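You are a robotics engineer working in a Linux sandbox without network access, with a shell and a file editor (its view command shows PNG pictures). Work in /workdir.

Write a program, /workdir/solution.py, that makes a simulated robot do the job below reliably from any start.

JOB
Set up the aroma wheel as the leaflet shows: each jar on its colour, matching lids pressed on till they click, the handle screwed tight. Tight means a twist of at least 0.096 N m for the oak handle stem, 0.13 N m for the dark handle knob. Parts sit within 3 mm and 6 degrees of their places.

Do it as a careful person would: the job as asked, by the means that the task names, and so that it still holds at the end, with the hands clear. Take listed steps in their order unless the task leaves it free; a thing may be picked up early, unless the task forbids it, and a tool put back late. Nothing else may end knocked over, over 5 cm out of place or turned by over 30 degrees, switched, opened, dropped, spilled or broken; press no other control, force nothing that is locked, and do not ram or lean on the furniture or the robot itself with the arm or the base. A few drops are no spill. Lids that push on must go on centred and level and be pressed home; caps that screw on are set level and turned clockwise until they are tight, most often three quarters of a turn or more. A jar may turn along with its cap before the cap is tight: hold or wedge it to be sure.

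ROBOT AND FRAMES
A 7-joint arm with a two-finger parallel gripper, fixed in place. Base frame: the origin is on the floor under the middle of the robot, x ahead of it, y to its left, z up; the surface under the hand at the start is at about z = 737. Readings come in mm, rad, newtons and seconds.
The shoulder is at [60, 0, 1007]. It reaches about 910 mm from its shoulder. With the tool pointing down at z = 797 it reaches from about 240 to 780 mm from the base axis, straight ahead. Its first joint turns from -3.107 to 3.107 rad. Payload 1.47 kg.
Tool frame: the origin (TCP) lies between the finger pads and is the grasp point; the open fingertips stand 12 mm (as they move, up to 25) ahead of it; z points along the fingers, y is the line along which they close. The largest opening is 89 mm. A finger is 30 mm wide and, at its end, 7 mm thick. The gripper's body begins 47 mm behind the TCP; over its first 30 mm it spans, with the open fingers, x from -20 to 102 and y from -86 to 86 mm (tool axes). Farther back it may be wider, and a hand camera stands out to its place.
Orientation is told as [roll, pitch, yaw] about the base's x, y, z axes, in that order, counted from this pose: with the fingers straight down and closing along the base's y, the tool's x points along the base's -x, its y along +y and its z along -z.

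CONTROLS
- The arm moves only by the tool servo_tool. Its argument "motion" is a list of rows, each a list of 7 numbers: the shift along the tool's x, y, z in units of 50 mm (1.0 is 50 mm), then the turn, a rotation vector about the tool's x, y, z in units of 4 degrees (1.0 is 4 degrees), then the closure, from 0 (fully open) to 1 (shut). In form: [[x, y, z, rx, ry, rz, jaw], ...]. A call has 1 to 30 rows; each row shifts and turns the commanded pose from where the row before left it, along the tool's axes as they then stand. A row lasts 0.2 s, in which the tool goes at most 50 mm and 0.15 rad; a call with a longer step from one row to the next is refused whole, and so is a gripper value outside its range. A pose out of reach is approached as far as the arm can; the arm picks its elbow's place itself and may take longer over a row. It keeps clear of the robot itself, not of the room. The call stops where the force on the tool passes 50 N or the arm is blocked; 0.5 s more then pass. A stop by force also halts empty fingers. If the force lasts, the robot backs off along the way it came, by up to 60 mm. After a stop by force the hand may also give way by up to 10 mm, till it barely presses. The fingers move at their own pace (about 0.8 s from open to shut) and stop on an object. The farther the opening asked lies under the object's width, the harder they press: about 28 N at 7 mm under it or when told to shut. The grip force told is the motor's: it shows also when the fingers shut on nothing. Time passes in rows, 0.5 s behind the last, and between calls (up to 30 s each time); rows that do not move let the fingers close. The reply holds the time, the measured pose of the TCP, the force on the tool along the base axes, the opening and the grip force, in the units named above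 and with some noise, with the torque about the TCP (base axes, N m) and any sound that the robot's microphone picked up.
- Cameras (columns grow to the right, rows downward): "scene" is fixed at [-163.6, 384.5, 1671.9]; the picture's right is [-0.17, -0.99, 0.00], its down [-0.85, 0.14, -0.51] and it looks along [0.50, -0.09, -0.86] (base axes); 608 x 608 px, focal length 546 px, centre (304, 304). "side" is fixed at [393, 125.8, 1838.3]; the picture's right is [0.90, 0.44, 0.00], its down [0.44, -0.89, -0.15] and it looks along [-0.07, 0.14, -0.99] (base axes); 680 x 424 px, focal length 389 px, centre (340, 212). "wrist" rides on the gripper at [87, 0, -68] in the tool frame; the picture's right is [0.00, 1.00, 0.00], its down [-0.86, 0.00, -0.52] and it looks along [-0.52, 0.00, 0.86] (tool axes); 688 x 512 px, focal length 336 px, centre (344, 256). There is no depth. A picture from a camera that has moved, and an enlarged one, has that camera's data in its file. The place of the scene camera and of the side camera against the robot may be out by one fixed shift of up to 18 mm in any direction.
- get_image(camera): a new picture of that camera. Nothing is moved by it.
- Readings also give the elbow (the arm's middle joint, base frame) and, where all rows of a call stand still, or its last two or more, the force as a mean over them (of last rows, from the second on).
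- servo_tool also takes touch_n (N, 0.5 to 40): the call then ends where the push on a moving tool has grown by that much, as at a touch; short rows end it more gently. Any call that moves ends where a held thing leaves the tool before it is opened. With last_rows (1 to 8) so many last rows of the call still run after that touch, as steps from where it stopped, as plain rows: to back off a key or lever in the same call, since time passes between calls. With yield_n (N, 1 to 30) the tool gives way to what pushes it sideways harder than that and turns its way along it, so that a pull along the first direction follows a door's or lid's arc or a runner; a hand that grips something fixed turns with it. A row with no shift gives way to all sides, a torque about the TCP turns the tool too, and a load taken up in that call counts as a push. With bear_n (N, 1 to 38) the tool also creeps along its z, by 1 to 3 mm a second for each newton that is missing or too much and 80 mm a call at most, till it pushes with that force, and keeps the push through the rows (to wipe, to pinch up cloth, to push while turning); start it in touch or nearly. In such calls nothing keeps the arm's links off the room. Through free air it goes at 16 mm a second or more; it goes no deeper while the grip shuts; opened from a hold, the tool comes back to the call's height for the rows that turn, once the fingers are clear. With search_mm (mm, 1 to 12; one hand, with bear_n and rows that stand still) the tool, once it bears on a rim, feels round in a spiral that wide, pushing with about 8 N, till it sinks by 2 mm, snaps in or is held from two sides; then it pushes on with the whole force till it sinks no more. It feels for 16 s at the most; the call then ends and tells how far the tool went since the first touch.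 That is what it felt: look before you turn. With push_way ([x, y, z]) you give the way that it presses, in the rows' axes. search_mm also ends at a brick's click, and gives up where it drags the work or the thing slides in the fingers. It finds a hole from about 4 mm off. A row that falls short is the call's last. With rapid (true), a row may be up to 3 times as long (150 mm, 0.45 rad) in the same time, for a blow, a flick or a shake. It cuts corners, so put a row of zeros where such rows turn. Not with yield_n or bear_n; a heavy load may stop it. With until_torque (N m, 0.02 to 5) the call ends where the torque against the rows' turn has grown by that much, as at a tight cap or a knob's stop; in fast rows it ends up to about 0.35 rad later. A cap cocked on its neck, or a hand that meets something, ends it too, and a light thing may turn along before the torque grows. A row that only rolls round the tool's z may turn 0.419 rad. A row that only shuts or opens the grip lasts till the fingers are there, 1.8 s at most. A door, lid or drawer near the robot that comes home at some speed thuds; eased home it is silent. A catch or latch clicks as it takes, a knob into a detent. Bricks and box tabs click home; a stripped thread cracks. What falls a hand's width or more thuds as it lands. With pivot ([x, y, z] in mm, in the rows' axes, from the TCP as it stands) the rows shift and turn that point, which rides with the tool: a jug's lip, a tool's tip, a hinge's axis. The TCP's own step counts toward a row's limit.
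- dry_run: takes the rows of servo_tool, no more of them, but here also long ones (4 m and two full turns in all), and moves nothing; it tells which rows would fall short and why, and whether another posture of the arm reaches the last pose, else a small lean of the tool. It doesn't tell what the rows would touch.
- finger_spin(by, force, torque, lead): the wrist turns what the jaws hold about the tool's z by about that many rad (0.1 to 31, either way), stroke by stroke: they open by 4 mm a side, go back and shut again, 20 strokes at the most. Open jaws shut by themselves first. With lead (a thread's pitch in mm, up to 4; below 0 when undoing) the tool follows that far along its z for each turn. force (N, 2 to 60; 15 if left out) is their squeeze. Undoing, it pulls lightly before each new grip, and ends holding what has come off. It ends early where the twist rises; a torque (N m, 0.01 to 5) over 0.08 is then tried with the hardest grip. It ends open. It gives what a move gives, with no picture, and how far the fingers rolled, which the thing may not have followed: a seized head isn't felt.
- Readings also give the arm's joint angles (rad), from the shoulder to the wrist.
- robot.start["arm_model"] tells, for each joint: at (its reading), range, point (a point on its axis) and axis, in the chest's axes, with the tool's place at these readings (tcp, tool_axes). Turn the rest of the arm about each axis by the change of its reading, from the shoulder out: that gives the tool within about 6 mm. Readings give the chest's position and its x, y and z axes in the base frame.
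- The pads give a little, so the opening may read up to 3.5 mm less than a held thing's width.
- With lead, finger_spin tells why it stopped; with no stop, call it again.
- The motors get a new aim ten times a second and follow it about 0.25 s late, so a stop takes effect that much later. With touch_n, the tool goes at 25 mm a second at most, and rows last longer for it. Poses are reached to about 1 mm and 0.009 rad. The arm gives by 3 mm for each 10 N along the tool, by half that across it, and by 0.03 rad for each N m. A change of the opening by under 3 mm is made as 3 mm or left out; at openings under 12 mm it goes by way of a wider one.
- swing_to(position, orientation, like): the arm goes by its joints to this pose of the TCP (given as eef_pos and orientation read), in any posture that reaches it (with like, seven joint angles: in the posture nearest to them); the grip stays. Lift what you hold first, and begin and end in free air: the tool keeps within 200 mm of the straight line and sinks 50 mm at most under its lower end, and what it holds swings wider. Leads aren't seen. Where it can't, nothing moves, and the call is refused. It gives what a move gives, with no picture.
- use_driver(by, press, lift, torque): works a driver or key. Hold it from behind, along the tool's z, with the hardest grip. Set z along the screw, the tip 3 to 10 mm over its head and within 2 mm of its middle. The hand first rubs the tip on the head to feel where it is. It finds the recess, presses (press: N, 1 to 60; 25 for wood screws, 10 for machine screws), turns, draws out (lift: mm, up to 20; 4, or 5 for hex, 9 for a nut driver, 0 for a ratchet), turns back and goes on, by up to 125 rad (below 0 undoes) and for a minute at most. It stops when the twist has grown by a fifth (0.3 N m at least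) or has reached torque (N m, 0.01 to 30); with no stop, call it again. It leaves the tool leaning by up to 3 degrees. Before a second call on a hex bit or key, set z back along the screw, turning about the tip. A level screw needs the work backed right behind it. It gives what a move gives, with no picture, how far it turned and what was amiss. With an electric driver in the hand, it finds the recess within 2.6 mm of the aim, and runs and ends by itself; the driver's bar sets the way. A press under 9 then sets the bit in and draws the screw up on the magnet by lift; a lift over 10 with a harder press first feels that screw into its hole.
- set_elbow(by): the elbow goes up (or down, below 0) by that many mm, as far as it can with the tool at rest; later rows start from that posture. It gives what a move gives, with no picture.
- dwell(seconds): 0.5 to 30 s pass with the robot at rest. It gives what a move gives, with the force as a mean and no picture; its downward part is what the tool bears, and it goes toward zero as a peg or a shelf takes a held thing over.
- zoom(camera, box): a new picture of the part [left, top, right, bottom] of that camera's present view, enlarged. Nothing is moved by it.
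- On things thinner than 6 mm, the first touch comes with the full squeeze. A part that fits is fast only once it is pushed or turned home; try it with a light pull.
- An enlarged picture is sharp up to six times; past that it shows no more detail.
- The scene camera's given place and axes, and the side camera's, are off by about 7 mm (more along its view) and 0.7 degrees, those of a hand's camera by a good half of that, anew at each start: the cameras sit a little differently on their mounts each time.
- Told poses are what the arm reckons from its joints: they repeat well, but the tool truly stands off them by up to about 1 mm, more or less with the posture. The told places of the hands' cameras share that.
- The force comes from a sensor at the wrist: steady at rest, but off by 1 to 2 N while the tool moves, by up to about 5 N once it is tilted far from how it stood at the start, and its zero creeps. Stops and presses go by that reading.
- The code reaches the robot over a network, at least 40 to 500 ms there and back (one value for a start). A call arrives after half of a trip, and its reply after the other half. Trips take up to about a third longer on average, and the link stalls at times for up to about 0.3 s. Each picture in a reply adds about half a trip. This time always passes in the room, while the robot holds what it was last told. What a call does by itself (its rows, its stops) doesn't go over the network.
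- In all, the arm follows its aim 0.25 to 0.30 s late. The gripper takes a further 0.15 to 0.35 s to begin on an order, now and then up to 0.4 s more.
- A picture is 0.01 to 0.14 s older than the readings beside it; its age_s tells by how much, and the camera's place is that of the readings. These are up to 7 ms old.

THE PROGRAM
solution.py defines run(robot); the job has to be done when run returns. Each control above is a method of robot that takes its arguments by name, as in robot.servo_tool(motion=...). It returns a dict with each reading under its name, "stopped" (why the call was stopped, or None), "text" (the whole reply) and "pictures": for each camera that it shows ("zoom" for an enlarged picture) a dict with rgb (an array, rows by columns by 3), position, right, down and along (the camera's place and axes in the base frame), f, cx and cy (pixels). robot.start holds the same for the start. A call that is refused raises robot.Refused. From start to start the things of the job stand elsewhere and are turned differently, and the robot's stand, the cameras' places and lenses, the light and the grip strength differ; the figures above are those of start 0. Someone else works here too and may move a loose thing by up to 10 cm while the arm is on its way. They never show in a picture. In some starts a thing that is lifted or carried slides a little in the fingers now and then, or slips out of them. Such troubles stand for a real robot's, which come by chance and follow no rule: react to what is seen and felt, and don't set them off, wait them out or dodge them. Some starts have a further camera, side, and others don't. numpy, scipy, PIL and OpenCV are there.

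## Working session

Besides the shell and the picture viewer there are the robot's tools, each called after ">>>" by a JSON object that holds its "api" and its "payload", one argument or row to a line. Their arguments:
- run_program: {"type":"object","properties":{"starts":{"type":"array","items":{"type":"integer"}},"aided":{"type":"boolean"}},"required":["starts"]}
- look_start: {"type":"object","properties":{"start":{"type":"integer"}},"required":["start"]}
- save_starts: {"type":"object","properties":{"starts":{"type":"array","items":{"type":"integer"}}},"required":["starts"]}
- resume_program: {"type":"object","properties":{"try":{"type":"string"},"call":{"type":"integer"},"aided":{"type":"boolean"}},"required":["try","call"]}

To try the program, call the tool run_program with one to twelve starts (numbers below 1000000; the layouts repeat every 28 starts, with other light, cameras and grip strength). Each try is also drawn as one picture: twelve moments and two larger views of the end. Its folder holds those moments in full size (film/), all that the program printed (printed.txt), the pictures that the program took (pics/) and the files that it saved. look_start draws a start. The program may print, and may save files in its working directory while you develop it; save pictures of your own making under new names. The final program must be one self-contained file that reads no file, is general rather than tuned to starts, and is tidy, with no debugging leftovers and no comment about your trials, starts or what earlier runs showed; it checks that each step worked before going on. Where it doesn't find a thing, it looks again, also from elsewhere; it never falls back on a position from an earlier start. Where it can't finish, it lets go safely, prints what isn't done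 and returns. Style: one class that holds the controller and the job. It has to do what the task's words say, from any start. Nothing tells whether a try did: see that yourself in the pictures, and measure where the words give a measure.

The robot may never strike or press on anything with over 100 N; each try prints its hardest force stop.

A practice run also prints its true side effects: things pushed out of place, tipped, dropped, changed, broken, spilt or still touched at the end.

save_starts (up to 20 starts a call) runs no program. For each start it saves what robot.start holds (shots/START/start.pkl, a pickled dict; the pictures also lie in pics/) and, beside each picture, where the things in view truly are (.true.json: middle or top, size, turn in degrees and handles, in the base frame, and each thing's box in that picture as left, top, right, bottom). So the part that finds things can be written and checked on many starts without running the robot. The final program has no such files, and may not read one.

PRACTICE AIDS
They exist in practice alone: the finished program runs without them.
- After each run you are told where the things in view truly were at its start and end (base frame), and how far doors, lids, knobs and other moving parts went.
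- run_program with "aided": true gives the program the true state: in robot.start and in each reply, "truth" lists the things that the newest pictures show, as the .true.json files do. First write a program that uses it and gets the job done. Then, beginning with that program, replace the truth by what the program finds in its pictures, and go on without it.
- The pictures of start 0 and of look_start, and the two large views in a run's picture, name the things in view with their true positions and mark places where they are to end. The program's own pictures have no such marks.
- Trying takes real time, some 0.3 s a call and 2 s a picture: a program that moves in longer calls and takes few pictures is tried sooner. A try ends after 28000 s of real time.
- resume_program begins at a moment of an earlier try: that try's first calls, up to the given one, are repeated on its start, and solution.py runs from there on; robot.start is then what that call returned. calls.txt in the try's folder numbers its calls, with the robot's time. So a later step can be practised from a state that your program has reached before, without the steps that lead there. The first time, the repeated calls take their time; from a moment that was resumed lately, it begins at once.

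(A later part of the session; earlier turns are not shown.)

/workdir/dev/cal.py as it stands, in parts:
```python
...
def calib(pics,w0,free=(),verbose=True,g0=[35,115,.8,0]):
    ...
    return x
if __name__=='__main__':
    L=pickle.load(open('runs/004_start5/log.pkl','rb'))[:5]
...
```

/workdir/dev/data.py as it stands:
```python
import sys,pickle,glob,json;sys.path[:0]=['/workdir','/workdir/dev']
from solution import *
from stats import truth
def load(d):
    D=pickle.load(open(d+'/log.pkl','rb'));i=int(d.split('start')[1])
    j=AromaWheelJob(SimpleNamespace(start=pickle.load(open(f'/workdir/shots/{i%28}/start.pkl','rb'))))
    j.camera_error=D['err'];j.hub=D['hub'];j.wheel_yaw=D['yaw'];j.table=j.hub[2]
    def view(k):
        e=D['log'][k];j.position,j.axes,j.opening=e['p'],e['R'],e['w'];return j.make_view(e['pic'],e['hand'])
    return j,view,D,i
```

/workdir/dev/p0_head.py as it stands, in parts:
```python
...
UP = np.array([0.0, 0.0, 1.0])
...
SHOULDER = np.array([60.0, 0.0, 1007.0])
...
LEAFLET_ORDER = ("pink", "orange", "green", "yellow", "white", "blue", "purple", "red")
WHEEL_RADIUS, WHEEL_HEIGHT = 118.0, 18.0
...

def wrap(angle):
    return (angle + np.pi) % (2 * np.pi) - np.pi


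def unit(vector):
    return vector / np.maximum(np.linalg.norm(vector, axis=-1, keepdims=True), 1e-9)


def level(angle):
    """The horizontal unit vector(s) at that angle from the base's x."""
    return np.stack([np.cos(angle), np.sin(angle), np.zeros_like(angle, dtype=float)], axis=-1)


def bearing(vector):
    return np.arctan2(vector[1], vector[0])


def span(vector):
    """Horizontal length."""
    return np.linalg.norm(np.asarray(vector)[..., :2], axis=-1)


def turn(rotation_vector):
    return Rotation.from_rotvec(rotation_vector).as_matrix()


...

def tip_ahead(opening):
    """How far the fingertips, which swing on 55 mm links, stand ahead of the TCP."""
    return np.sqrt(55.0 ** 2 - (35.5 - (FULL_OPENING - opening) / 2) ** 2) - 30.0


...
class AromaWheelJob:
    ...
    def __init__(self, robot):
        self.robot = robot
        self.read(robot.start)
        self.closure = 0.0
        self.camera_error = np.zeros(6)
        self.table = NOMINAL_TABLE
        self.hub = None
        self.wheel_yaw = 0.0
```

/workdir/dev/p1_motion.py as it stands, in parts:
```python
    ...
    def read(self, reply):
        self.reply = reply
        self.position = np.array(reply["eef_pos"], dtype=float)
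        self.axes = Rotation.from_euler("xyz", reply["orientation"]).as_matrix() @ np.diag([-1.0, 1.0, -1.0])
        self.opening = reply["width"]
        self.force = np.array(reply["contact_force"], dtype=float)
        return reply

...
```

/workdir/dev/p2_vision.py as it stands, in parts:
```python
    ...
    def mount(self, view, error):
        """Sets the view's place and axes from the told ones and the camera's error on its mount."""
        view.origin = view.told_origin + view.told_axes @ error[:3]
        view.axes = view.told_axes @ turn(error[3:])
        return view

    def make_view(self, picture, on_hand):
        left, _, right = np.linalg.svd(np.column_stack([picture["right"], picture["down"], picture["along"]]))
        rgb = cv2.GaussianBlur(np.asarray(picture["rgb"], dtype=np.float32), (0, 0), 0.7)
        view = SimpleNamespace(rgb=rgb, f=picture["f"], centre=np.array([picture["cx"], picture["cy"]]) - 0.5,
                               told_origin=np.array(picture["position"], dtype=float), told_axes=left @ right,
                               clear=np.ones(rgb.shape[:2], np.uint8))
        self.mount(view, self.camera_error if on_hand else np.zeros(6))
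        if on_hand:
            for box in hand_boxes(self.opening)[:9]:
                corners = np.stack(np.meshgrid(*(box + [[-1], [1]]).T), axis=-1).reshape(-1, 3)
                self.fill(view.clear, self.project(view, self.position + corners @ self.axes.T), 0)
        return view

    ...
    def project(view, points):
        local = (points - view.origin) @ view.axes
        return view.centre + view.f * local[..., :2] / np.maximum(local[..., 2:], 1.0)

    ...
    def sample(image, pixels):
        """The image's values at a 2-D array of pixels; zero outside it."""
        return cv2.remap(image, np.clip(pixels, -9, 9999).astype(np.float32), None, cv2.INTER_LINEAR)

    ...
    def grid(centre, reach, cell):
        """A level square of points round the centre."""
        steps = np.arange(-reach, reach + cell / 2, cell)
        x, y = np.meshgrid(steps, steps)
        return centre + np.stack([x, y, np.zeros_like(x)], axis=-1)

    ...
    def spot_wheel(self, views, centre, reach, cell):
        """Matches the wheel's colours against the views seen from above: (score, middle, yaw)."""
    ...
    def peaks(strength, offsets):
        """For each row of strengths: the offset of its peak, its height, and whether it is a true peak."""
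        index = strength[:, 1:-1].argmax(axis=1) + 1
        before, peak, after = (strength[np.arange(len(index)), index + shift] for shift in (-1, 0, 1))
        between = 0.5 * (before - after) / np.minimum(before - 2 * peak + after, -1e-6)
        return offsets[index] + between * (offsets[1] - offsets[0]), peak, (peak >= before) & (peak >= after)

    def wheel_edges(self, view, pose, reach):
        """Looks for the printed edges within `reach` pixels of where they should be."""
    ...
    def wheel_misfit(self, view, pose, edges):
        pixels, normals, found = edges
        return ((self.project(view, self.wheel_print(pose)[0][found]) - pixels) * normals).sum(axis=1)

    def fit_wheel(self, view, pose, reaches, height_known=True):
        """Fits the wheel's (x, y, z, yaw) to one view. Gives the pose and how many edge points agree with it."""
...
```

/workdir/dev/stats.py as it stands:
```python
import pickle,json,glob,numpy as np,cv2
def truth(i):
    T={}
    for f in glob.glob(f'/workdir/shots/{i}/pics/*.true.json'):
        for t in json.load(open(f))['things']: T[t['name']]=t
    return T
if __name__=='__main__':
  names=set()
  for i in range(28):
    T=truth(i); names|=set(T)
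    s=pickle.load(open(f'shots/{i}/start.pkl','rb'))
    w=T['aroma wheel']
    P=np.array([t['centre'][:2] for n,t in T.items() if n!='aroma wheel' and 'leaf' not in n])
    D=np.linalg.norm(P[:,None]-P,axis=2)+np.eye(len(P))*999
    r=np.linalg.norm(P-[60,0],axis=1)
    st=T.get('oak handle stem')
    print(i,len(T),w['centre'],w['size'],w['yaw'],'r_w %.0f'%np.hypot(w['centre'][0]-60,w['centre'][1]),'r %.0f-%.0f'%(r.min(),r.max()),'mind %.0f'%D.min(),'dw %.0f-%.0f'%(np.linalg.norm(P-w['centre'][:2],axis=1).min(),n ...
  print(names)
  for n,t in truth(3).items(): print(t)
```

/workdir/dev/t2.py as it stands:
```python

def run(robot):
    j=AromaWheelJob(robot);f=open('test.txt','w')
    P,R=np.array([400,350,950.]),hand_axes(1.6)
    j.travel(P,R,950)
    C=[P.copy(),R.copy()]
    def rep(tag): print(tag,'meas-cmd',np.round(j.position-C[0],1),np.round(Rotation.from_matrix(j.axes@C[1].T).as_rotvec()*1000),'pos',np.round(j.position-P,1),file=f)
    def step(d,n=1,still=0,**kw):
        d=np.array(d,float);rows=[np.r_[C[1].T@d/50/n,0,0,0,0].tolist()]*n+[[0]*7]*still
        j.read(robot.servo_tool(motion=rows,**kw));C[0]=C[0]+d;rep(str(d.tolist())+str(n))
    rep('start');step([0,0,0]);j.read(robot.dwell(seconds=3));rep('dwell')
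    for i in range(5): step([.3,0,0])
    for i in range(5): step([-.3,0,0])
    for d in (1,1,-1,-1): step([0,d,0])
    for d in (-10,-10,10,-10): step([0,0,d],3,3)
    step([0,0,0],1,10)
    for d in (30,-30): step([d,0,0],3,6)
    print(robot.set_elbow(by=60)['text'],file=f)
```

```bash
cd /workdir; python3 - <<'E'
p='dev/p0_head.py';s=open(p).read()
s=s.replace('''

def wrap(angle):''','''
# The parts: convex pieces given as (radius, height) profiles round an axis that starts at the foot.
SHAPES = {
    "jar": (((15, 0), (16, 1), (16, 39), (15, 40)), ((12, 40), (12, 47.5), (10.3, 50))),
    "lid": (((16.6, 0), (17, 0.5), (17, 15), (16, 16)),),
    "collar": (((21.5, 0), (22, 0.5), (22, 8), (21, 9)),),
    "knob": (((15.5, 0), (16, 0.5), (16, 22), (13.5, 28), (7, 31.5)),),
    "stem": (((12, 0), (13, 1), (13, 74.5), (11.5, 76)), ((3.8, 76), (3.8, 93.5), (2.8, 95))),
}

# The leaflet, an A3 sheet that leans back on its stand.
LEAFLET_WIDTH, LEAFLET_LENGTH, LEAFLET_SLOPE = 420.0, 300.0, np.radians(60)

# Colours, once a picture is balanced so that the table's wood has the colour WOOD:
# name -> (least hue, greatest hue in degrees, least saturation), counted from NEUTRAL.
WOOD = np.array([140, 128, 92], dtype=np.float32)
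NEUTRAL = np.array([-0.005, 0.035], dtype=np.float32)
HUES = {"pink": (-35, 14, 0.07), "red": (14, 41, 0.14), "orange": (41, 63, 0.2), "yellow": (70, 100, 0.18),
        "green": (115, 175, 0.09), "blue": (-135, -86, 0.07), "purple": (-86, -40, 0.07), "brass": (60, 90, 0.18),
        "oak": (45, 72, 0.135)}


def wrap(angle):''')
s=s.replace('''def tip_ahead(''','''def radius_of(kind):
    return max(radius for radius, _ in SHAPES[kind][0])


def height_of(kind):
    return SHAPES[kind][-1][-1][1]


def across(axis, angles):
    """Unit vectors square to the axis, at these angles round it."""
    first = unit(np.cross(axis, [1.0, 0.0, 0.0] if abs(axis[2]) > 0.7 else UP))
    return np.cos(angles)[:, None] * first + np.sin(angles)[:, None] * np.cross(axis, first)


def tip_ahead(''')
s=s.replace('''        self.wheel_yaw = 0.0
''','''        self.wheel_yaw = 0.0
        self.wood = self.chroma(WOOD)
        self.leaflet = None
        kinds = [("stem", "oak"), ("collar", "brass"), ("knob", "dark")]
        kinds += [(kind, colour) for kind in ("jar", "lid") for colour in LEAFLET_ORDER]
        self.parts = [SimpleNamespace(name=f"{colour} {kind}", kind=kind, colour=colour, foot=None, axis=UP,
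                                      fitted=False) for kind, colour in kinds]
''')
open(p,'w').write(s)
p='dev/p2_vision.py';s=open(p).read()
s=s.replace("clear=np.ones(rgb.shape[:2], np.uint8))","clear=np.ones(rgb.shape[:2], np.uint8), masks=None)")
open(p,'w').write(s)
E
cat > dev/p3_parts.py <<'E'
    # ------------------------------------------------------------------ seeing the parts

    def learn_wood(self, views):
        """Takes the wood's colour from the table round the wheel."""
        ring = self.hub + level(np.arange(0, 6.28, 0.05))[None] * np.arange(135, 175, 8)[:, None, None]
        colours = [self.sample(view.rgb, pixels)[self.sample(view.clear, pixels) > 0]
                   for view, pixels in ((view, self.project(view, ring)) for view in views)]
        self.wood = np.median(self.chroma(np.vstack(colours)), axis=0)

    def masks(self, view):
        """For each colour name, the pixels that have it once the picture is balanced on the wood round them."""
        if view.masks is None:
            small = cv2.resize(view.rgb, None, fx=0.25, fy=0.25, interpolation=cv2.INTER_AREA)
            on_wood = (np.linalg.norm(self.chroma(small) - self.wood, axis=2) < 0.03).astype(np.float32)
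            usual = np.median(small[on_wood > 0], axis=0) if on_wood.any() else WOOD
            on_wood *= small.sum(axis=2) > 0.55 * usual.sum()
            local = cv2.GaussianBlur(small * on_wood[..., None], (0, 0), 12) + 0.01 * usual
            local /= cv2.GaussianBlur(on_wood, (0, 0), 12)[..., None] + 0.01
            balanced = cv2.GaussianBlur(view.rgb, (0, 0), 0.7) / cv2.resize(local, view.rgb.shape[1::-1]) * WOOD
            chroma, light = self.chroma(balanced), balanced.sum(axis=2) / WOOD.sum()
            tint = chroma - NEUTRAL
            hue, saturation = np.degrees(np.arctan2(tint[..., 1], tint[..., 0])), np.linalg.norm(tint, axis=2)
            masks = {name: (hue > low) & (hue <= high) & (saturation > least)
                     for name, (low, high, least) in HUES.items()}
            masks["oak"] &= (saturation < 0.27) & (light > 0.3)
            masks["white"] = (saturation < 0.05) & (light > 0.6)
            masks["dark"] = (light < 0.45) & (saturation < 0.22) & (hue > -20) & (hue < 75)
            masks["wood"] = (np.linalg.norm(chroma - self.chroma(WOOD), axis=2) < 0.035) & (light > 0.45)
            view.masks = {name: mask.astype(np.uint8) * view.clear for name, mask in masks.items()}
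        return view.masks

    @staticmethod
    def body_points(kind, foot, axis, piece=0, share=1.0):
        """Points on rings round a piece's axis, at that share of its radius and length."""
        radii, heights = np.array(SHAPES[kind][piece], dtype=float).T
        steps = (heights[0] + heights[-1]) / 2 + np.linspace(-0.5, 0.5, 5) * (heights[-1] - heights[0]) * share
        ring = across(axis, np.arange(12) * np.pi / 6) * radii.max() * share
        return (foot + steps[:, None, None] * axis + ring).reshape(-1, 3)

    @staticmethod
    def outline(kind, foot, axis, eye):
        """The part's outline as seen from the eye: points on it, and outward directions square to the sight."""
        spokes = across(axis, np.arange(40) * np.pi / 20)
        side = unit(np.cross(axis, eye - foot))
        front = np.cross(side, axis)
        outline = []
        for piece in SHAPES[kind]:
            profile = np.array([(0, piece[0][1]), *piece, (0, piece[-1][1])], dtype=float)
            faces = unit(np.diff(profile, axis=0)[:, ::-1] * [1, -1])
            rows = []
            for (radius, height), below, above in zip(piece, faces, faces[1:]):
                points = foot + axis * height + spokes * radius
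                facing = [((spokes * face[0] + axis * face[1]) * (eye - points)).sum(axis=1) for face in (below, above)]
                outward = spokes * (below[0] + above[0]) + axis * (below[1] + above[1])
                rows.extend(np.stack([points, np.cross(spokes, axis), outward], axis=1)[facing[0] * facing[1] < 0])
            radius = profile[:, 0].max()
            wall = profile[profile[:, 0] == radius, 1]
            slant = radius / max((eye - foot) @ front, 1e-6)
            if slant < 1:
                for spoke in front * slant + side * np.sqrt(1 - slant ** 2) * [[1], [-1]]:
                    rows.extend([foot + axis * height + spoke * radius, axis, spoke]
                                for height in np.arange(wall.min() + 1, wall.max(), 2.5))
            rows = np.array(rows)
            rays = rows[:, :1] + unit(rows[:, :1] - eye) * np.arange(-90, 90, 2.0)[:, None] - foot
            for other in (np.array(other).T for other in SHAPES[kind] if other is not piece):
                reach = np.interp(rays @ axis, other[1], other[0], left=0, right=0)
                rows = rows[~(np.linalg.norm(np.cross(rays, axis), axis=2) < reach).any(axis=1)]
            outline.append(rows)
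        points, tangents, outward = np.vstack(outline).transpose(1, 0, 2)
        normals = unit(np.cross(tangents, points - eye))
        return points, normals * np.sign((normals * outward).sum(axis=1))[:, None]

    def shares(self, view, points, *names):
        """For each row of points: the share in sight and, of these, the shares with each named colour."""
        pixels = self.project(view, points)
        seen = self.sample(view.clear, pixels).mean(axis=1)
        return [seen] + [self.sample(self.masks(view)[name], pixels).mean(axis=1) / np.maximum(seen, 0.01)
                         for name in names]

    def likeness(self, part, views, feet, axis):
        """How well, from 0 to 1, the views show this part with its foot at each of the places."""
        middle = feet.mean(axis=0)
        shifts = (feet - middle)[:, None]
        total, weight = np.zeros(len(feet)), np.full(len(feet), 1e-6)
        for view in views:
            edge, outward = self.outline(part.kind, middle, axis, view.origin)
            body = np.vstack([self.body_points(part.kind, middle, axis, share=0.6), edge - outward * 2])
            seen, inside, pale, brass = self.shares(view, body + shifts, part.colour, "white", "brass")
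            _, outside, wood = self.shares(view, edge + outward * 3 + shifts, part.colour, "wood")
            if part.kind == "jar" and part.colour != "white":
                inside = inside + np.minimum(pale, inside)
                pad = middle + axis * height_of("jar") + across(axis, np.arange(6.0)) * 5
                if axis @ unit(view.origin - middle) > 0.4:
                    inside *= 0.6 + 0.4 * self.shares(view, pad + shifts, "white")[1]
            elif part.kind == "stem":
                stud = self.body_points("stem", middle, axis, piece=1, share=0.6)
                inside = 0.8 * inside + 0.3 * self.shares(view, stud + shifts, "brass")[1]
            total += (seen > 0.8) * (inside - outside) * np.minimum(1, wood / 0.35)
            weight += seen > 0.8
        return total / weight

    def search(self, part, views, centre, reach, lying):
        """The likeliest (score, foot, axis) for the part on the table within `reach` of the centre."""
        half = height_of(part.kind) / 2
        cells = self.grid(np.r_[centre[:2], self.table + (radius_of(part.kind) if lying else half)], reach, 2.5)
        hits, seen = np.zeros((2, *cells.shape[:2]), np.float32)
        for view in views:
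            pixels = self.project(view, cells)
            hits += self.sample(self.masks(view)[part.colour], pixels)
            seen += self.sample(view.clear, pixels)
        hits *= (span(cells - self.hub) > WHEEL_RADIUS + 8) & (self.leaflet_distance(cells) > 5)
        likely = cv2.blur(hits / np.maximum(seen, 1), (13, 13)) > 0.2
        count, labels, boxes, _ = cv2.connectedComponentsWithStats(likely.astype(np.uint8))
        best = (0.0, None, UP)
        for label in range(1, count):
            if 4 < boxes[label, cv2.CC_STAT_AREA] < 2500:
                for axis in level(np.radians(np.arange(0, 360, 10))) if lying else [UP]:
                    feet = cells[labels == label] - axis * half
                    scores = self.likeness(part, views, feet, axis)
                    if scores.max() > best[0]:
                        best = (scores.max(), feet[scores.argmax()], axis)
        return best

    def part_edges(self, view, kind, foot, axis, reach):
        """Looks for the part's outline within `reach` mm of where it should be."""
        points, outward = self.outline(kind, foot, axis, view.origin)
        offsets = np.arange(-reach - 1, reach + 1.01, 0.125)
        probes = self.project(view, points[:, None] + outward[:, None] * offsets[:, None])
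        rgb = self.sample(view.rgb, probes)
        look = np.dstack([self.chroma(rgb) * 4, np.log(rgb.sum(axis=2) + 30) * 0.7])
        step = look[:, -8:].mean(axis=1) - look[:, :8].mean(axis=1)
        rise = ((look[:, 6:] - look[:, :-6]) * unit(step)[:, None]).sum(axis=2)
        shift, height, found = self.peaks(rise, offsets[3:-3])
        found &= (height > 0.03) & (np.linalg.norm(step, axis=1) > 0.1) & self.sample(view.clear, probes).all(axis=1)
        edges = points + outward * shift[:, None]
        sights = unit(edges - view.origin)
        normals = unit(outward - sights * (outward * sights).sum(axis=1)[:, None])
        return points[found], edges[found], normals[found], len(points)

    def fit_part(self, view, kind, foot, axis, shifts, turns=(), reaches=(4, 2.5, 1.5)):
        """Fits the part's outline, free along `shifts` and about `turns`: foot, axis and the share that agrees."""
        shifts, turns = np.reshape(shifts, (-1, 3)), np.reshape(turns, (-1, 3))
        for reach in reaches:
            points, edges, normals, count = self.part_edges(view, kind, foot, axis, reach)
            middle = foot + axis * height_of(kind) / 2
            gaps = ((edges - points) * normals).sum(axis=1)
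            effect = np.hstack([normals @ shifts.T, np.cross(points - middle, normals) @ turns.T / 30])
            change = least_squares(lambda x: np.r_[effect @ x - gaps, x * 0.1], np.zeros(effect.shape[1]),
                                   loss="soft_l1", f_scale=reach / 8).x
            spin = turn(change[len(shifts):] @ turns / 30)
            foot, axis = middle + change[:len(shifts)] @ shifts + spin @ (foot - middle), spin @ axis
        return foot, axis, (np.abs(effect @ change - gaps) < 0.7).sum() / count

    def find(self, part, views, centre, reach):
        """Searches the views for a loose part, standing or lying, and notes its pose. Tells whether it was seen."""
        score, foot, axis = self.search(part, views, centre, reach, lying=False)
        if part.kind == "stem" or (score < 0.75 and part.kind in ("jar", "knob")):
            score, foot, axis = max((score, foot, axis), self.search(part, views, centre, reach, lying=True),
                                    key=lambda found: found[0])
        part.score = score
        if score < 0.55:
            return False
        turns = [UP] if axis[2] < 0.5 else []
        fits = [self.fit_part(view, part.kind, foot, axis, np.eye(3)[:2], turns) for view in views]
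        part.foot, part.axis, part.agree = max(fits, key=lambda fit: fit[2])
        return True

    def find_leaflet(self, views):
        """Finds the leaflet's lower edge as the straight border of paper beyond the wheel."""
        cells = self.grid(self.hub, 600, 3.0)
        paper, seen = np.zeros((2, *cells.shape[:2]), np.float32)
        for view in views:
            pixels = self.project(view, cells)
            paper += self.sample(self.masks(view)["white"], pixels)
            paper -= self.sample(self.masks(view)["wood"], pixels)
            seen += self.sample(view.clear, pixels)
        paper /= np.maximum(seen, 1)
        sideways, away = np.meshgrid(np.arange(-540, 541, 3.0), np.arange(120, 480, 3.0))
        best = -np.inf
        for angle in bearing(self.hub - SHOULDER) + np.arange(-1.2, 1.2, 0.01):
            points = self.hub + away[..., None] * level(angle) + sideways[..., None] * level(angle + np.pi / 2)
            strip = self.sample(paper, (points - cells[0, 0])[..., :2] / 3)
            border = np.minimum(strip[4:] + strip[3:-1], -strip[:-4] - strip[1:-3])
            score = cv2.blur(border, (int(LEAFLET_WIDTH / 3) + 1, 1))
            if score.max() > best:
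                best = score.max()
                self.leaflet = (points[2:-2][np.unravel_index(score.argmax(), score.shape)], level(angle))
        return best

    def leaflet_distance(self, points):
        """How far the points are from the leaflet and the room under and behind it."""
        middle, back = self.leaflet
        offset = points - middle
        ahead = offset[..., 2] * np.cos(LEAFLET_SLOPE) - offset @ back * np.sin(LEAFLET_SLOPE)
        beside = np.abs(offset @ np.cross(UP, back)) - LEAFLET_WIDTH / 2
        return np.maximum.reduce([ahead, beside, offset[..., 2] - LEAFLET_LENGTH * np.sin(LEAFLET_SLOPE)])

E
cat dev/p0_head.py dev/p1_motion.py dev/p2_vision.py dev/p3_parts.py dev/t2.py > solution.py
cat > dev/test_survey.py <<'E'
from data import *
import time
JAR=dict(zip('pink orange green yellow white blue purple red'.split(),'rose peach apple lemon vanilla violet plum cherry'.split()))
def tname(p): return JAR[p.colour]+' aroma jar' if p.kind=='jar' else p.colour+' jar lid' if p.kind=='lid' else p.name
if __name__=='__main__':
  out=[]
  for d in sorted(glob.glob('runs/006_*')):
    j,view,D,i=load(d);T=truth(i);t=time.time()
    j.learn_wood([view(k) for k in range(-9,-5)]);V=[view(k) for k in range(-5,0)]
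    s=j.find_leaflet(V);print(i,'leaf %.2f'%s,np.round(j.leaflet[0]),round(bearing(j.leaflet[1]),2),'dist %.0f'%((j.leaflet[0]-j.hub)@j.leaflet[1]));E=[]
    for p in j.parts:
        ok=j.find(p,V,j.hub,640);e=span(p.foot-T[tname(p)]['centre']) if ok and tname(p) in T else 0;E.append(e)
        if not ok or e>1.8 or p.score<.8 or p.kind in('stem','knob'): print('   ',p.name,ok,'%.2f'%p.score,ok and '%.2f'%p.agree,'err %.1f'%e)
    print('   mean',np.mean(E).round(2),round(time.time()-t))
    for v in V[1],V[3]:
        im=np.clip(v.rgb[...,::-1]*1.3,0,255).astype('u1').copy()
        for p in j.parts:
            if p.foot is not None:
                for q in j.project(v,j.outline(p.kind,p.foot,p.axis,v.origin)[0]): cv2.circle(im,tuple(int(round(x)) for x in q),0,(0,255,0),-1)
        m,b=j.leaflet;a=np.cross(UP,b)*210;u=(b*.5+UP*.866)*100
        cv2.polylines(im,[j.project(v,np.array([m+a+u,m+a,m-a,m-a+u])).astype('i4')],False,(0,0,255));out.append(im[:420])
  cv2.imwrite('dev/m.jpg',np.vstack([np.hstack(out[k:k+2]) for k in(0,4,8)]))
E
python3 dev/test_survey.py
```

```text
12 leaf 0.66 [641. 524. 731.] 0.69 dist 297
    oak stem True 0.60 0.56 err 0.0
    brass collar True 0.79 1.00 err 3.5
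    dark knob True 0.64 0.36 err 0.0
    pink jar True 0.90 0.76 err 14.0
    orange jar True 0.64 0.69 err 1.7
    green jar True 0.75 0.58 err 1.0
    yellow jar True 0.59 0.31 err 515.0
    white jar True 0.96 0.83 err 2.5
    purple jar False 0.54 False err 0.0
    red jar True 0.61 0.71 err 1.4
    pink lid True 0.72 1.00 err 6.8
    orange lid True 0.74 0.94 err 2.8
    yellow lid True 0.78 0.73 err 1.8
    blue lid True 0.76 0.54 err 0.0
    purple lid True 0.76 0.60 err 1.6
   mean 29.28 17
17 leaf 0.56 [706. 509. 737.] 0.58 dist 255
    oak stem True 0.77 0.43 err 0.0
    dark knob True 0.70 0.38 err 0.0
    pink jar True 0.66 0.87 err 2.1
    green jar True 0.79 0.31 err 0.9
    yellow jar True 0.75 0.15 err 551.8
    blue jar True 0.90 0.64 err 1.8
    purple jar True 0.77 0.43 err 0.7
    red jar True 0.72 0.39 err 2.6
    pink lid True 0.85 0.88 err 2.1
    green lid True 0.91 0.56 err 1.9
    yellow lid True 1.00 0.60 err 2.0
    red lid True 0.96 0.40 err 2.4
   mean 30.21 18
19 leaf 1.83 [511. 599. 739.] 0.85 dist 255
    oak stem True 0.78 0.62 err 0.0
    dark knob True 0.67 0.34 err 0.0
    pink jar True 0.75 0.89 err 1.2
    orange jar True 0.85 0.50 err 2.8
    green jar True 0.72 0.57 err 0.7
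    yellow jar True 0.79 0.51 err 2.4
    red jar True 0.76 0.38 err 1.9
    pink lid True 0.78 0.92 err 1.2
    purple lid True 0.97 0.42 err 2.4
   mean 1.08 12
2 leaf 1.35 [684. 426. 740.] 0.89 dist 225
    oak stem True 0.71 0.52 err 0.0
    dark knob True 0.71 0.28 err 0.0
    pink jar True 0.64 0.87 err 0.9
    orange jar True 0.76 0.47 err 1.1
    green jar True 0.69 0.44 err 1.4
    yellow jar True 0.73 0.60 err 2.5
    blue jar True 0.78 0.50 err 1.3
    purple jar True 0.78 0.69 err 2.9
    red jar True 0.56 0.21 err 338.5
    yellow lid True 1.00 0.83 err 2.1
    purple lid True 0.92 0.58 err 2.1
   mean 18.94 15
22 leaf 1.81 [437. 637. 735.] 1.1 dist 210
    oak stem True 0.71 0.49 err 0.0
    dark knob True 0.71 0.57 err 0.0
    pink jar True 0.75 0.85 err 0.7
    orange jar True 0.80 0.43 err 0.5
    green jar True 0.73 0.59 err 6.8
    yellow jar True 0.80 0.64 err 5.6
    purple jar True 0.73 0.26 err 433.6
    red jar True 0.56 0.19 err 608.5
    red lid True 0.93 0.46 err 2.2
   mean 56.03 14
9 leaf 1.37 [573. 607. 739.] 0.7 dist 240
    oak stem True 0.76 0.56 err 0.0
    dark knob False 0.35 False err 0.0
    pink jar True 0.67 0.76 err 2.1
    orange jar True 0.63 0.54 err 2.3
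    green jar True 0.68 0.42 err 2.6
    purple jar True 0.90 0.60 err 4.7
    red jar True 0.82 0.34 err 413.4
    purple lid True 0.89 0.62 err 1.8
   mean 22.99 12
```

View /workdir/dev/m.jpg

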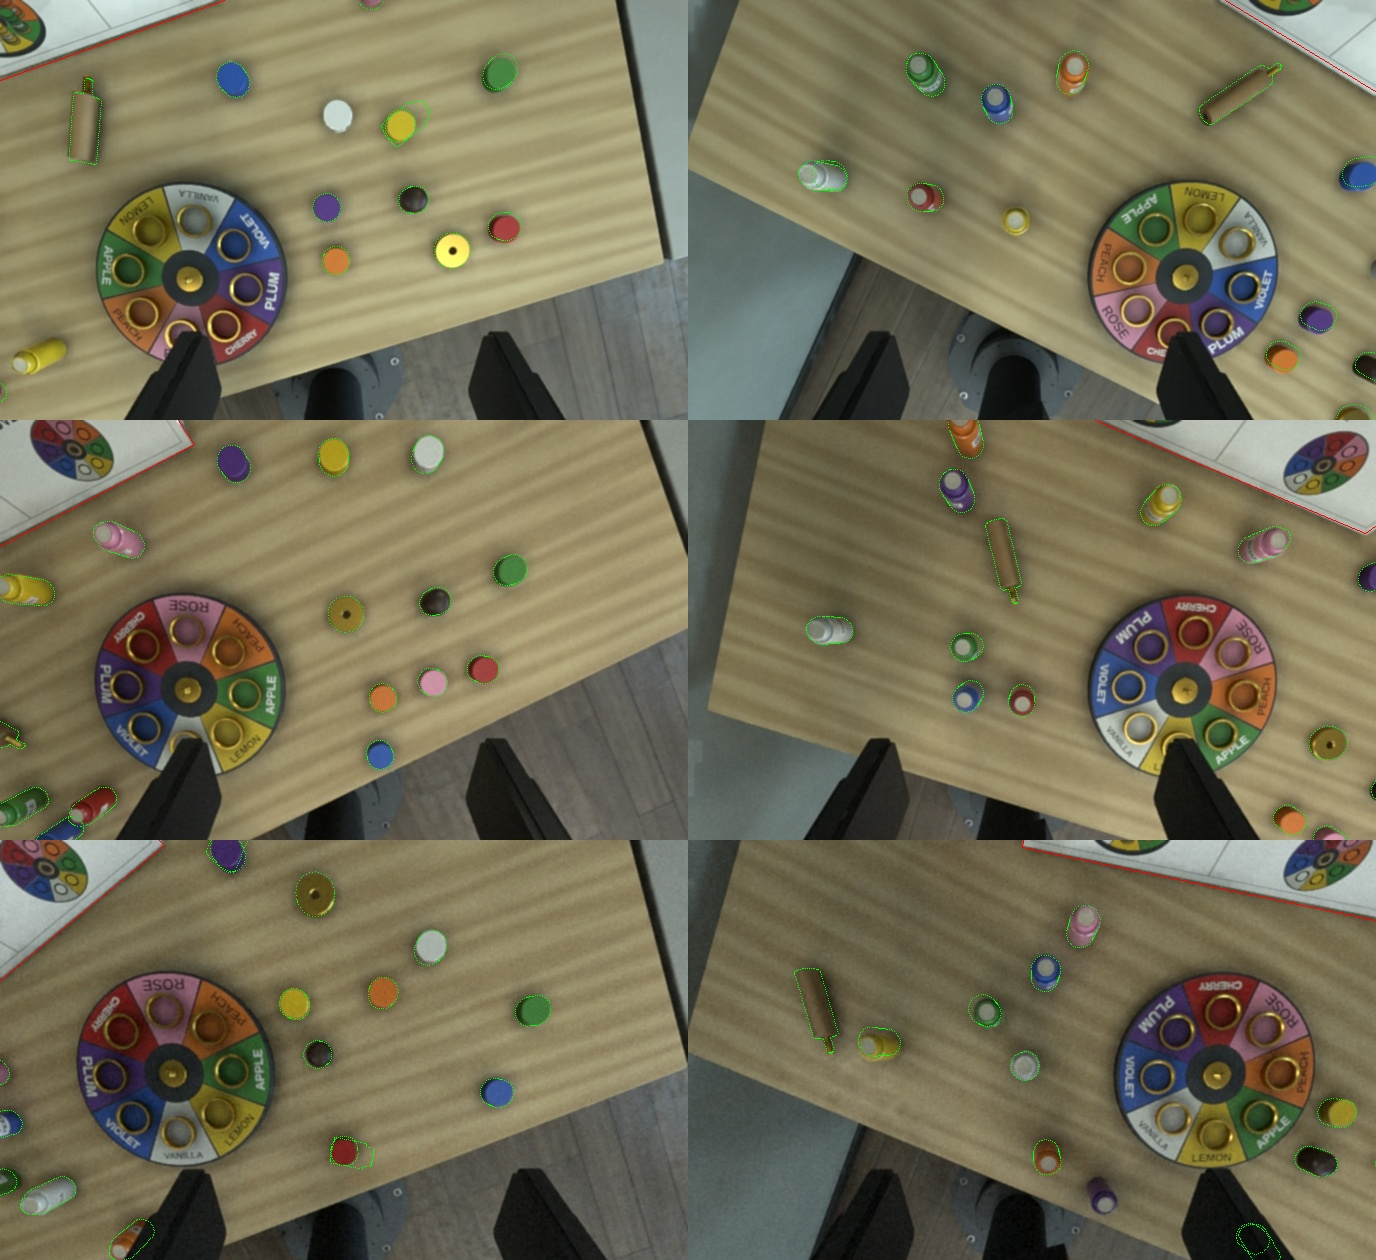

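```bash
cd /workdir; cat > /tmp/a.py <<'E'
import sys;sys.path.insert(0,'dev')
from data import *
import cal
np.set_printoptions(suppress=True,linewidth=200)
for d in sorted(glob.glob('runs/006_*')):
    j,view,D,i=load(d);w=np.r_[j.hub+UP*18,j.wheel_yaw]
    print(i,[(np.round((j.fit_wheel(view(k),w,(5,3,2))[0]-w)[:2],1).tolist()) for k in range(-9,-1)])
    x=cal.calib([e['pic'] for e in D['log'][-9:-1]],w+[0,0,0,np.pi/8],(10,11),False,[35.8,114.3,.8,.4]);print('   ',x[:12].round(4))
E
python3 /tmp/a.py; cat runs/006_start12/calls.txt | head -34 | tr '\n' ';'
```

```text
12 [[-0.2, -0.1], [0.1, -0.0], [0.1, 0.0], [-0.1, 0.1], [2.7, 6.5], [0.6, 3.7], [-1.3, 0.9], [-2.3, -1.6]]
    [402.1793 345.9235 749.2701   2.5873  -0.8933  -3.9227  -3.3219  -0.0035   0.0019  -0.001    0.0049   0.0014]
17 [[-0.0, 0.0], [0.0, -0.0], [-0.0, -0.0], [0.0, 0.0], [0.7, 1.7], [0.1, 0.6], [-0.5, -0.4], [-1.3, -1.1]]
    [465.1933 411.2347 754.9392   5.7914  -0.1332   2.9024   3.8046   0.0118   0.0035  -0.0002  -0.0005  -0.0008]
19 [[-0.0, 0.0], [0.1, 0.0], [-0.1, -0.0], [0.1, -0.0], [0.7, 1.5], [-0.0, 0.6], [-0.6, -0.3], [-0.7, -0.8]]
    [396.7484 359.87   756.7576   5.8463  -0.3306   1.3641  -4.611    0.002    0.0056  -0.0026   0.0004   0.0002]
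2 [[0.1, -0.1], [0.1, -0.0], [-0.1, 0.2], [-0.0, -0.1], [1.0, 2.0], [0.2, 0.6], [-0.6, -0.5], [-0.9, -1.5]]
    [430.9809 340.6962 758.4667   1.299   -0.3487   0.6887   9.3705   0.0008   0.0015  -0.004   -0.0002   0.0027]
22 [[0.1, 0.1], [-0.0, -0.0], [-0.1, -0.0], [0.1, -0.1], [-0.5, -0.3], [-0.3, -0.4], [0.3, 0.2], [0.8, 0.4]]
    [398.6696 421.0061 752.951    6.0292  -3.6182  -1.5486   6.6081  -0.006   -0.0099   0.0032   0.0027  -0.0011]
9 [[-0.0, 0.1], [-0.0, -0.0], [-0.1, -0.1], [0.1, 0.0], [-0.5, 0.1], [-0.4, -0.1], [-0.2, -0.3], [-0.0, -0.1]]
    [495.9959 326.0553 756.9389   5.9116   2.6308  -0.27    -4.2581  -0.0017  -0.0015   0.0015   0.0013  -0.0013]
1 3.4 s servo_tool;2 4.2 s servo_tool;3 4.3 s get_image;4 6.1 s servo_tool;5 6.9 s servo_tool;6 7.0 s get_image;7 10.1 s servo_tool;8 10.9 s servo_tool;9 11.0 s get_image;10 14.2 s servo_tool;11 15.0 s servo_tool;12 15.0 s get_image;13 19.2 s servo_tool;14 20.0 s servo_tool;15 20.1 s get_image;16 24.2 s servo_tool;17 25.0 s servo_tool;18 25.1 s get_image;19 27.2 s servo_tool;20 28.0 s servo_tool;21 28.1 s get_image;22 30.1 s servo_tool;23 30.9 s servo_tool;24 31.0 s get_image;25 33.0 s servo_tool;26 33.8 s servo_tool;27 33.9 s get_image;28 36.0 s servo_tool;29 36.8 s servo_tool;30 36.8 s get_image;31 40.7 s servo_tool;32 41.5 s servo_tool;33 42.3 s servo_tool;34 43.1 s servo_tool;
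```

```bash
cd /workdir; cat > dev/ed.py <<'E'
import re
def sub(p,a,b):
    p='/workdir/dev/'+p;s=open(p).read();assert s.count(a)==1,(s.count(a),a);open(p,'w').write(s.replace(a,b))
def method(p,text):
    """replace the method(s) of that name, or append"""
    p='/workdir/dev/'+p;s=open(p).read();text=text.strip('\n')+'\n\n'
    name=re.search(r'def (\w+)',text).group(1)
    m=re.search(r'(    @staticmethod\n)?    def %s\(.*?\n\n(?=    def |    @|    # -|\Z)'%name,s,re.S)
    open(p,'w').write(s[:m.start()]+text+s[m.end():] if m else s+text)
def drop(p,name):
    p='/workdir/dev/'+p;s=open(p).read()
    m=re.search(r'(    @staticmethod\n)?    def %s\(.*?\n\n(?=    def |    @|    # -|\Z)'%name,s,re.S)
    open(p,'w').write(s[:m.start()]+s[m.end():])
E
cd dev; python3 - <<'E'
from ed import *
method('p2_vision.py','''
    def calibrate(self, near_views, wide_views):
        """Fits the hand camera's error, the wheel's pose and the table's height to views from several sides."""
        views, edges = list(near_views), []
        for view in views:
            _, middle, yaw = self.spot_wheel([view], self.hub, 170, 2.0)
            pose, _ = self.fit_wheel(view, np.r_[middle, yaw], (12, 8, 5, 3), height_known=False)
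            edges.append(self.wheel_edges(view, pose, 3))
        guess = state = np.r_[pose, np.zeros(6)]
        freedom = np.array([50, 50, 50, 1, 5, 5, 5, 0.02, 0.02, 0.02])

        def misfit(x):
            gaps = [self.wheel_misfit(self.mount(view, x[4:]), x[:4], seen) for view, seen in zip(views, edges)]
            return np.concatenate(gaps + [(x - guess) / freedom])

        for reach in (2.5, 6, 4, 2.5, 2.5):
            state = least_squares(misfit, state, loss="soft_l1", f_scale=0.3, x_scale=freedom).x
            if reach > 2.5:
                views = near_views + wide_views
            edges = [self.wheel_edges(self.mount(view, state[4:]), state[:4], reach) for view in views]
        self.camera_error, self.wheel_yaw = state[4:], state[3]
        self.hub = state[:3] - UP * WHEEL_HEIGHT
        self.table = self.hub[2]
        return (np.abs(misfit(state)) < 0.7).sum() > 250 * len(near_views)
''')
method('p3_parts.py','''
    def likeness(self, part, views, feet, axis):
        """How well, from 0 to 1, the views show this part with its foot at each of the places."""
        foot = feet.mean(axis=0)
        shifts = (feet - foot)[:, None]
        top = foot + axis * height_of(part.kind)
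        total, weights = np.zeros(len(feet)), np.full(len(feet), 1e-12)
        for view in views:
            edge, outward = self.outline(part.kind, foot, axis, view.origin)
            body = np.vstack([self.body_points(part.kind, foot, axis, share=0.6), edge - outward * 2])
            pad_shows = part.kind == "jar" and axis @ unit(view.origin - top) > 0.4
            if pad_shows:
                rays = view.origin - body
                on_top = body + rays * ((top - body) @ axis / (rays @ axis))[:, None]
                body = body[np.linalg.norm(on_top - top, axis=1) > 10.5]
            seen, inside, bare = self.shares(view, body + shifts, part.colour, "wood")
            _, outside, wood = self.shares(view, edge + outward * 3.5 + shifts, part.colour, "wood")
            inside = np.minimum(1.4 * inside, np.maximum(inside, 1 - bare))
            if pad_shows:
                inside *= 0.4 + 0.6 * self.shares(view, top + across(axis, np.arange(6.0)) * 4 + shifts, "white")[1]
            if part.kind == "stem":
                stud = self.body_points("stem", foot, axis, piece=1, share=0.6)
                inside *= 0.7 + 0.3 * self.shares(view, stud + shifts, "brass")[1]
            weight = (seen > 0.8) / np.linalg.norm(view.origin - foot) ** 3
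            total += weight * (inside - outside) * np.minimum(1, wood / 0.35)
            weights += weight
        return total / weights
''')
sub('p3_parts.py','''masks["dark"] = (light < 0.45) & (saturation < 0.22) & (hue > -20) & (hue < 75)''','''masks["dark"] = (light < 0.5) & ((saturation < 0.06) | ((saturation < 0.22) & (hue > -20) & (hue < 75)))''')
sub('p3_parts.py','(light > 0.45)','(light > 0.5)')
sub('p3_parts.py','''score < 0.75 and''','''score < 0.55 and''')
sub('p3_parts.py','''        likely = cv2''','''        for other in self.parts:
            if other is not part and other.foot is not None:
                hits *= span(cells - other.foot - other.axis * height_of(other.kind) / 2) > 20
        likely = cv2''')
sub('p3_parts.py','(13, 13)) > 0.2','(13, 13)) > 0.15')
sub('test_survey.py',"j.learn_wood([view(k) for k in range(-9,-5)]);V=[view(k) for k in range(-5,0)]","N=[view(k) for k in range(-9,-5)];V=[view(k) for k in range(-5,0)];print(j.calibrate(N,V),np.degrees(j.wheel_yaw).round(1),end=' ');j.learn_wood(N)")
sub('test_survey.py',"    for p in j.parts:\n        ok=","    for p in j.parts[::-1]:\n        ok=")
sub('test_survey.py',"e>1.8","e>2.5")
E
cd ..; cat dev/p0_head.py dev/p1_motion.py dev/p2_vision.py dev/p3_parts.py dev/t2.py > solution.py; python3 dev/test_survey.py
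```

```text
True 125.8 12 leaf 1.43 [639. 522. 732.] 0.71 dist 294
    purple jar False 0.51 False err 0.0
    dark knob True 0.97 0.36 err 0.0
    oak stem True 0.57 0.60 err 0.0
   mean 0.7 9
True 309.3 17 leaf 0.61 [708. 511. 737.] 0.57 dist 258
    white lid True 0.78 0.52 err 0.0
    white jar True 0.61 0.23 err 621.9
    yellow jar True 0.78 0.13 err 33.1
    dark knob True 0.97 0.38 err 0.0
    oak stem True 0.72 0.46 err 0.0
   mean 35.04 18
True 312.5 19 leaf 1.92 [509. 602. 739.] 0.84 dist 255
    red jar True 0.74 0.38 err 1.7
    dark knob True 0.94 0.29 err 0.0
    oak stem True 0.72 0.66 err 0.0
   mean 0.72 9
True 51.9 2 leaf 1.55 [684. 430. 740.] 0.89 dist 228
    purple jar True 0.89 0.69 err 2.8
    white jar True 0.79 0.72 err 0.3
    pink jar True 0.78 0.86 err 0.4
    dark knob True 0.93 0.38 err 0.0
    oak stem True 0.57 0.57 err 0.0
   mean 0.62 9
True 322.9 22 leaf 1.91 [437. 637. 735.] 1.1 dist 210
    red jar True 0.68 0.17 err 51.3
    purple jar True 0.67 0.44 err 1.6
    yellow jar True 1.00 0.63 err 5.5
    green jar True 0.93 0.59 err 6.6
    dark knob True 0.97 0.60 err 0.0
    oak stem True 0.66 0.49 err 0.0
   mean 3.8 10
True 316.2 9 leaf 1.38 [576. 605. 739.] 0.71 dist 243
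    purple jar True 1.00 0.57 err 5.0
    green jar True 0.74 0.39 err 2.5
    orange jar True 0.86 0.49 err 6.7
    pink jar True 0.78 0.73 err 2.1
    dark knob True 0.93 0.34 err 0.0
    oak stem True 0.71 0.55 err 0.0
   mean 1.44 9
```

```bash
cd /workdir; cat > /tmp/a.py <<'E'
import sys;sys.path.insert(0,'dev')
from data import *
out=[]
for d in sorted(glob.glob('runs/006_*')):
    j,view,D,i=load(d);N=[view(k) for k in range(-9,-5)];V=[view(k) for k in range(-5,0)];j.calibrate(N,V);j.learn_wood(N);j.find_leaflet(V)
    p=j.parts[0];j.find(p,V,j.hub,640);col=[]
    for v in V[2:5]:
        u=j.project(v,p.foot+p.axis*45);m=j.masks(v)
        vis=np.dstack([m['wood']*120+m['dark']*255,m['brass']*255,m['oak']*255]).astype('u1')
        col+=[cv2.resize(cv2.getRectSubPix(a,(110,110),tuple(u)),(165,165)) for a in (np.clip(v.rgb[...,::-1]*1.3,0,255).astype('u1'),vis)]
        print(j.likeness(p,[v],p.foot[None],p.axis).round(2),end=' ')
    out.append(np.hstack(col));print()
cv2.imwrite('dev/m.jpg',np.vstack(out))
E
python3 /tmp/a.py
```

```text
[0.6] [0.64] [0.] 
[0.] [0.73] [0.] 
[0.89] [0.81] [0.74] 
[0.84] [0.57] [0.59] 
[0.] [0.87] [0.68] 
[0.95] [0.94] [0.77] 
```

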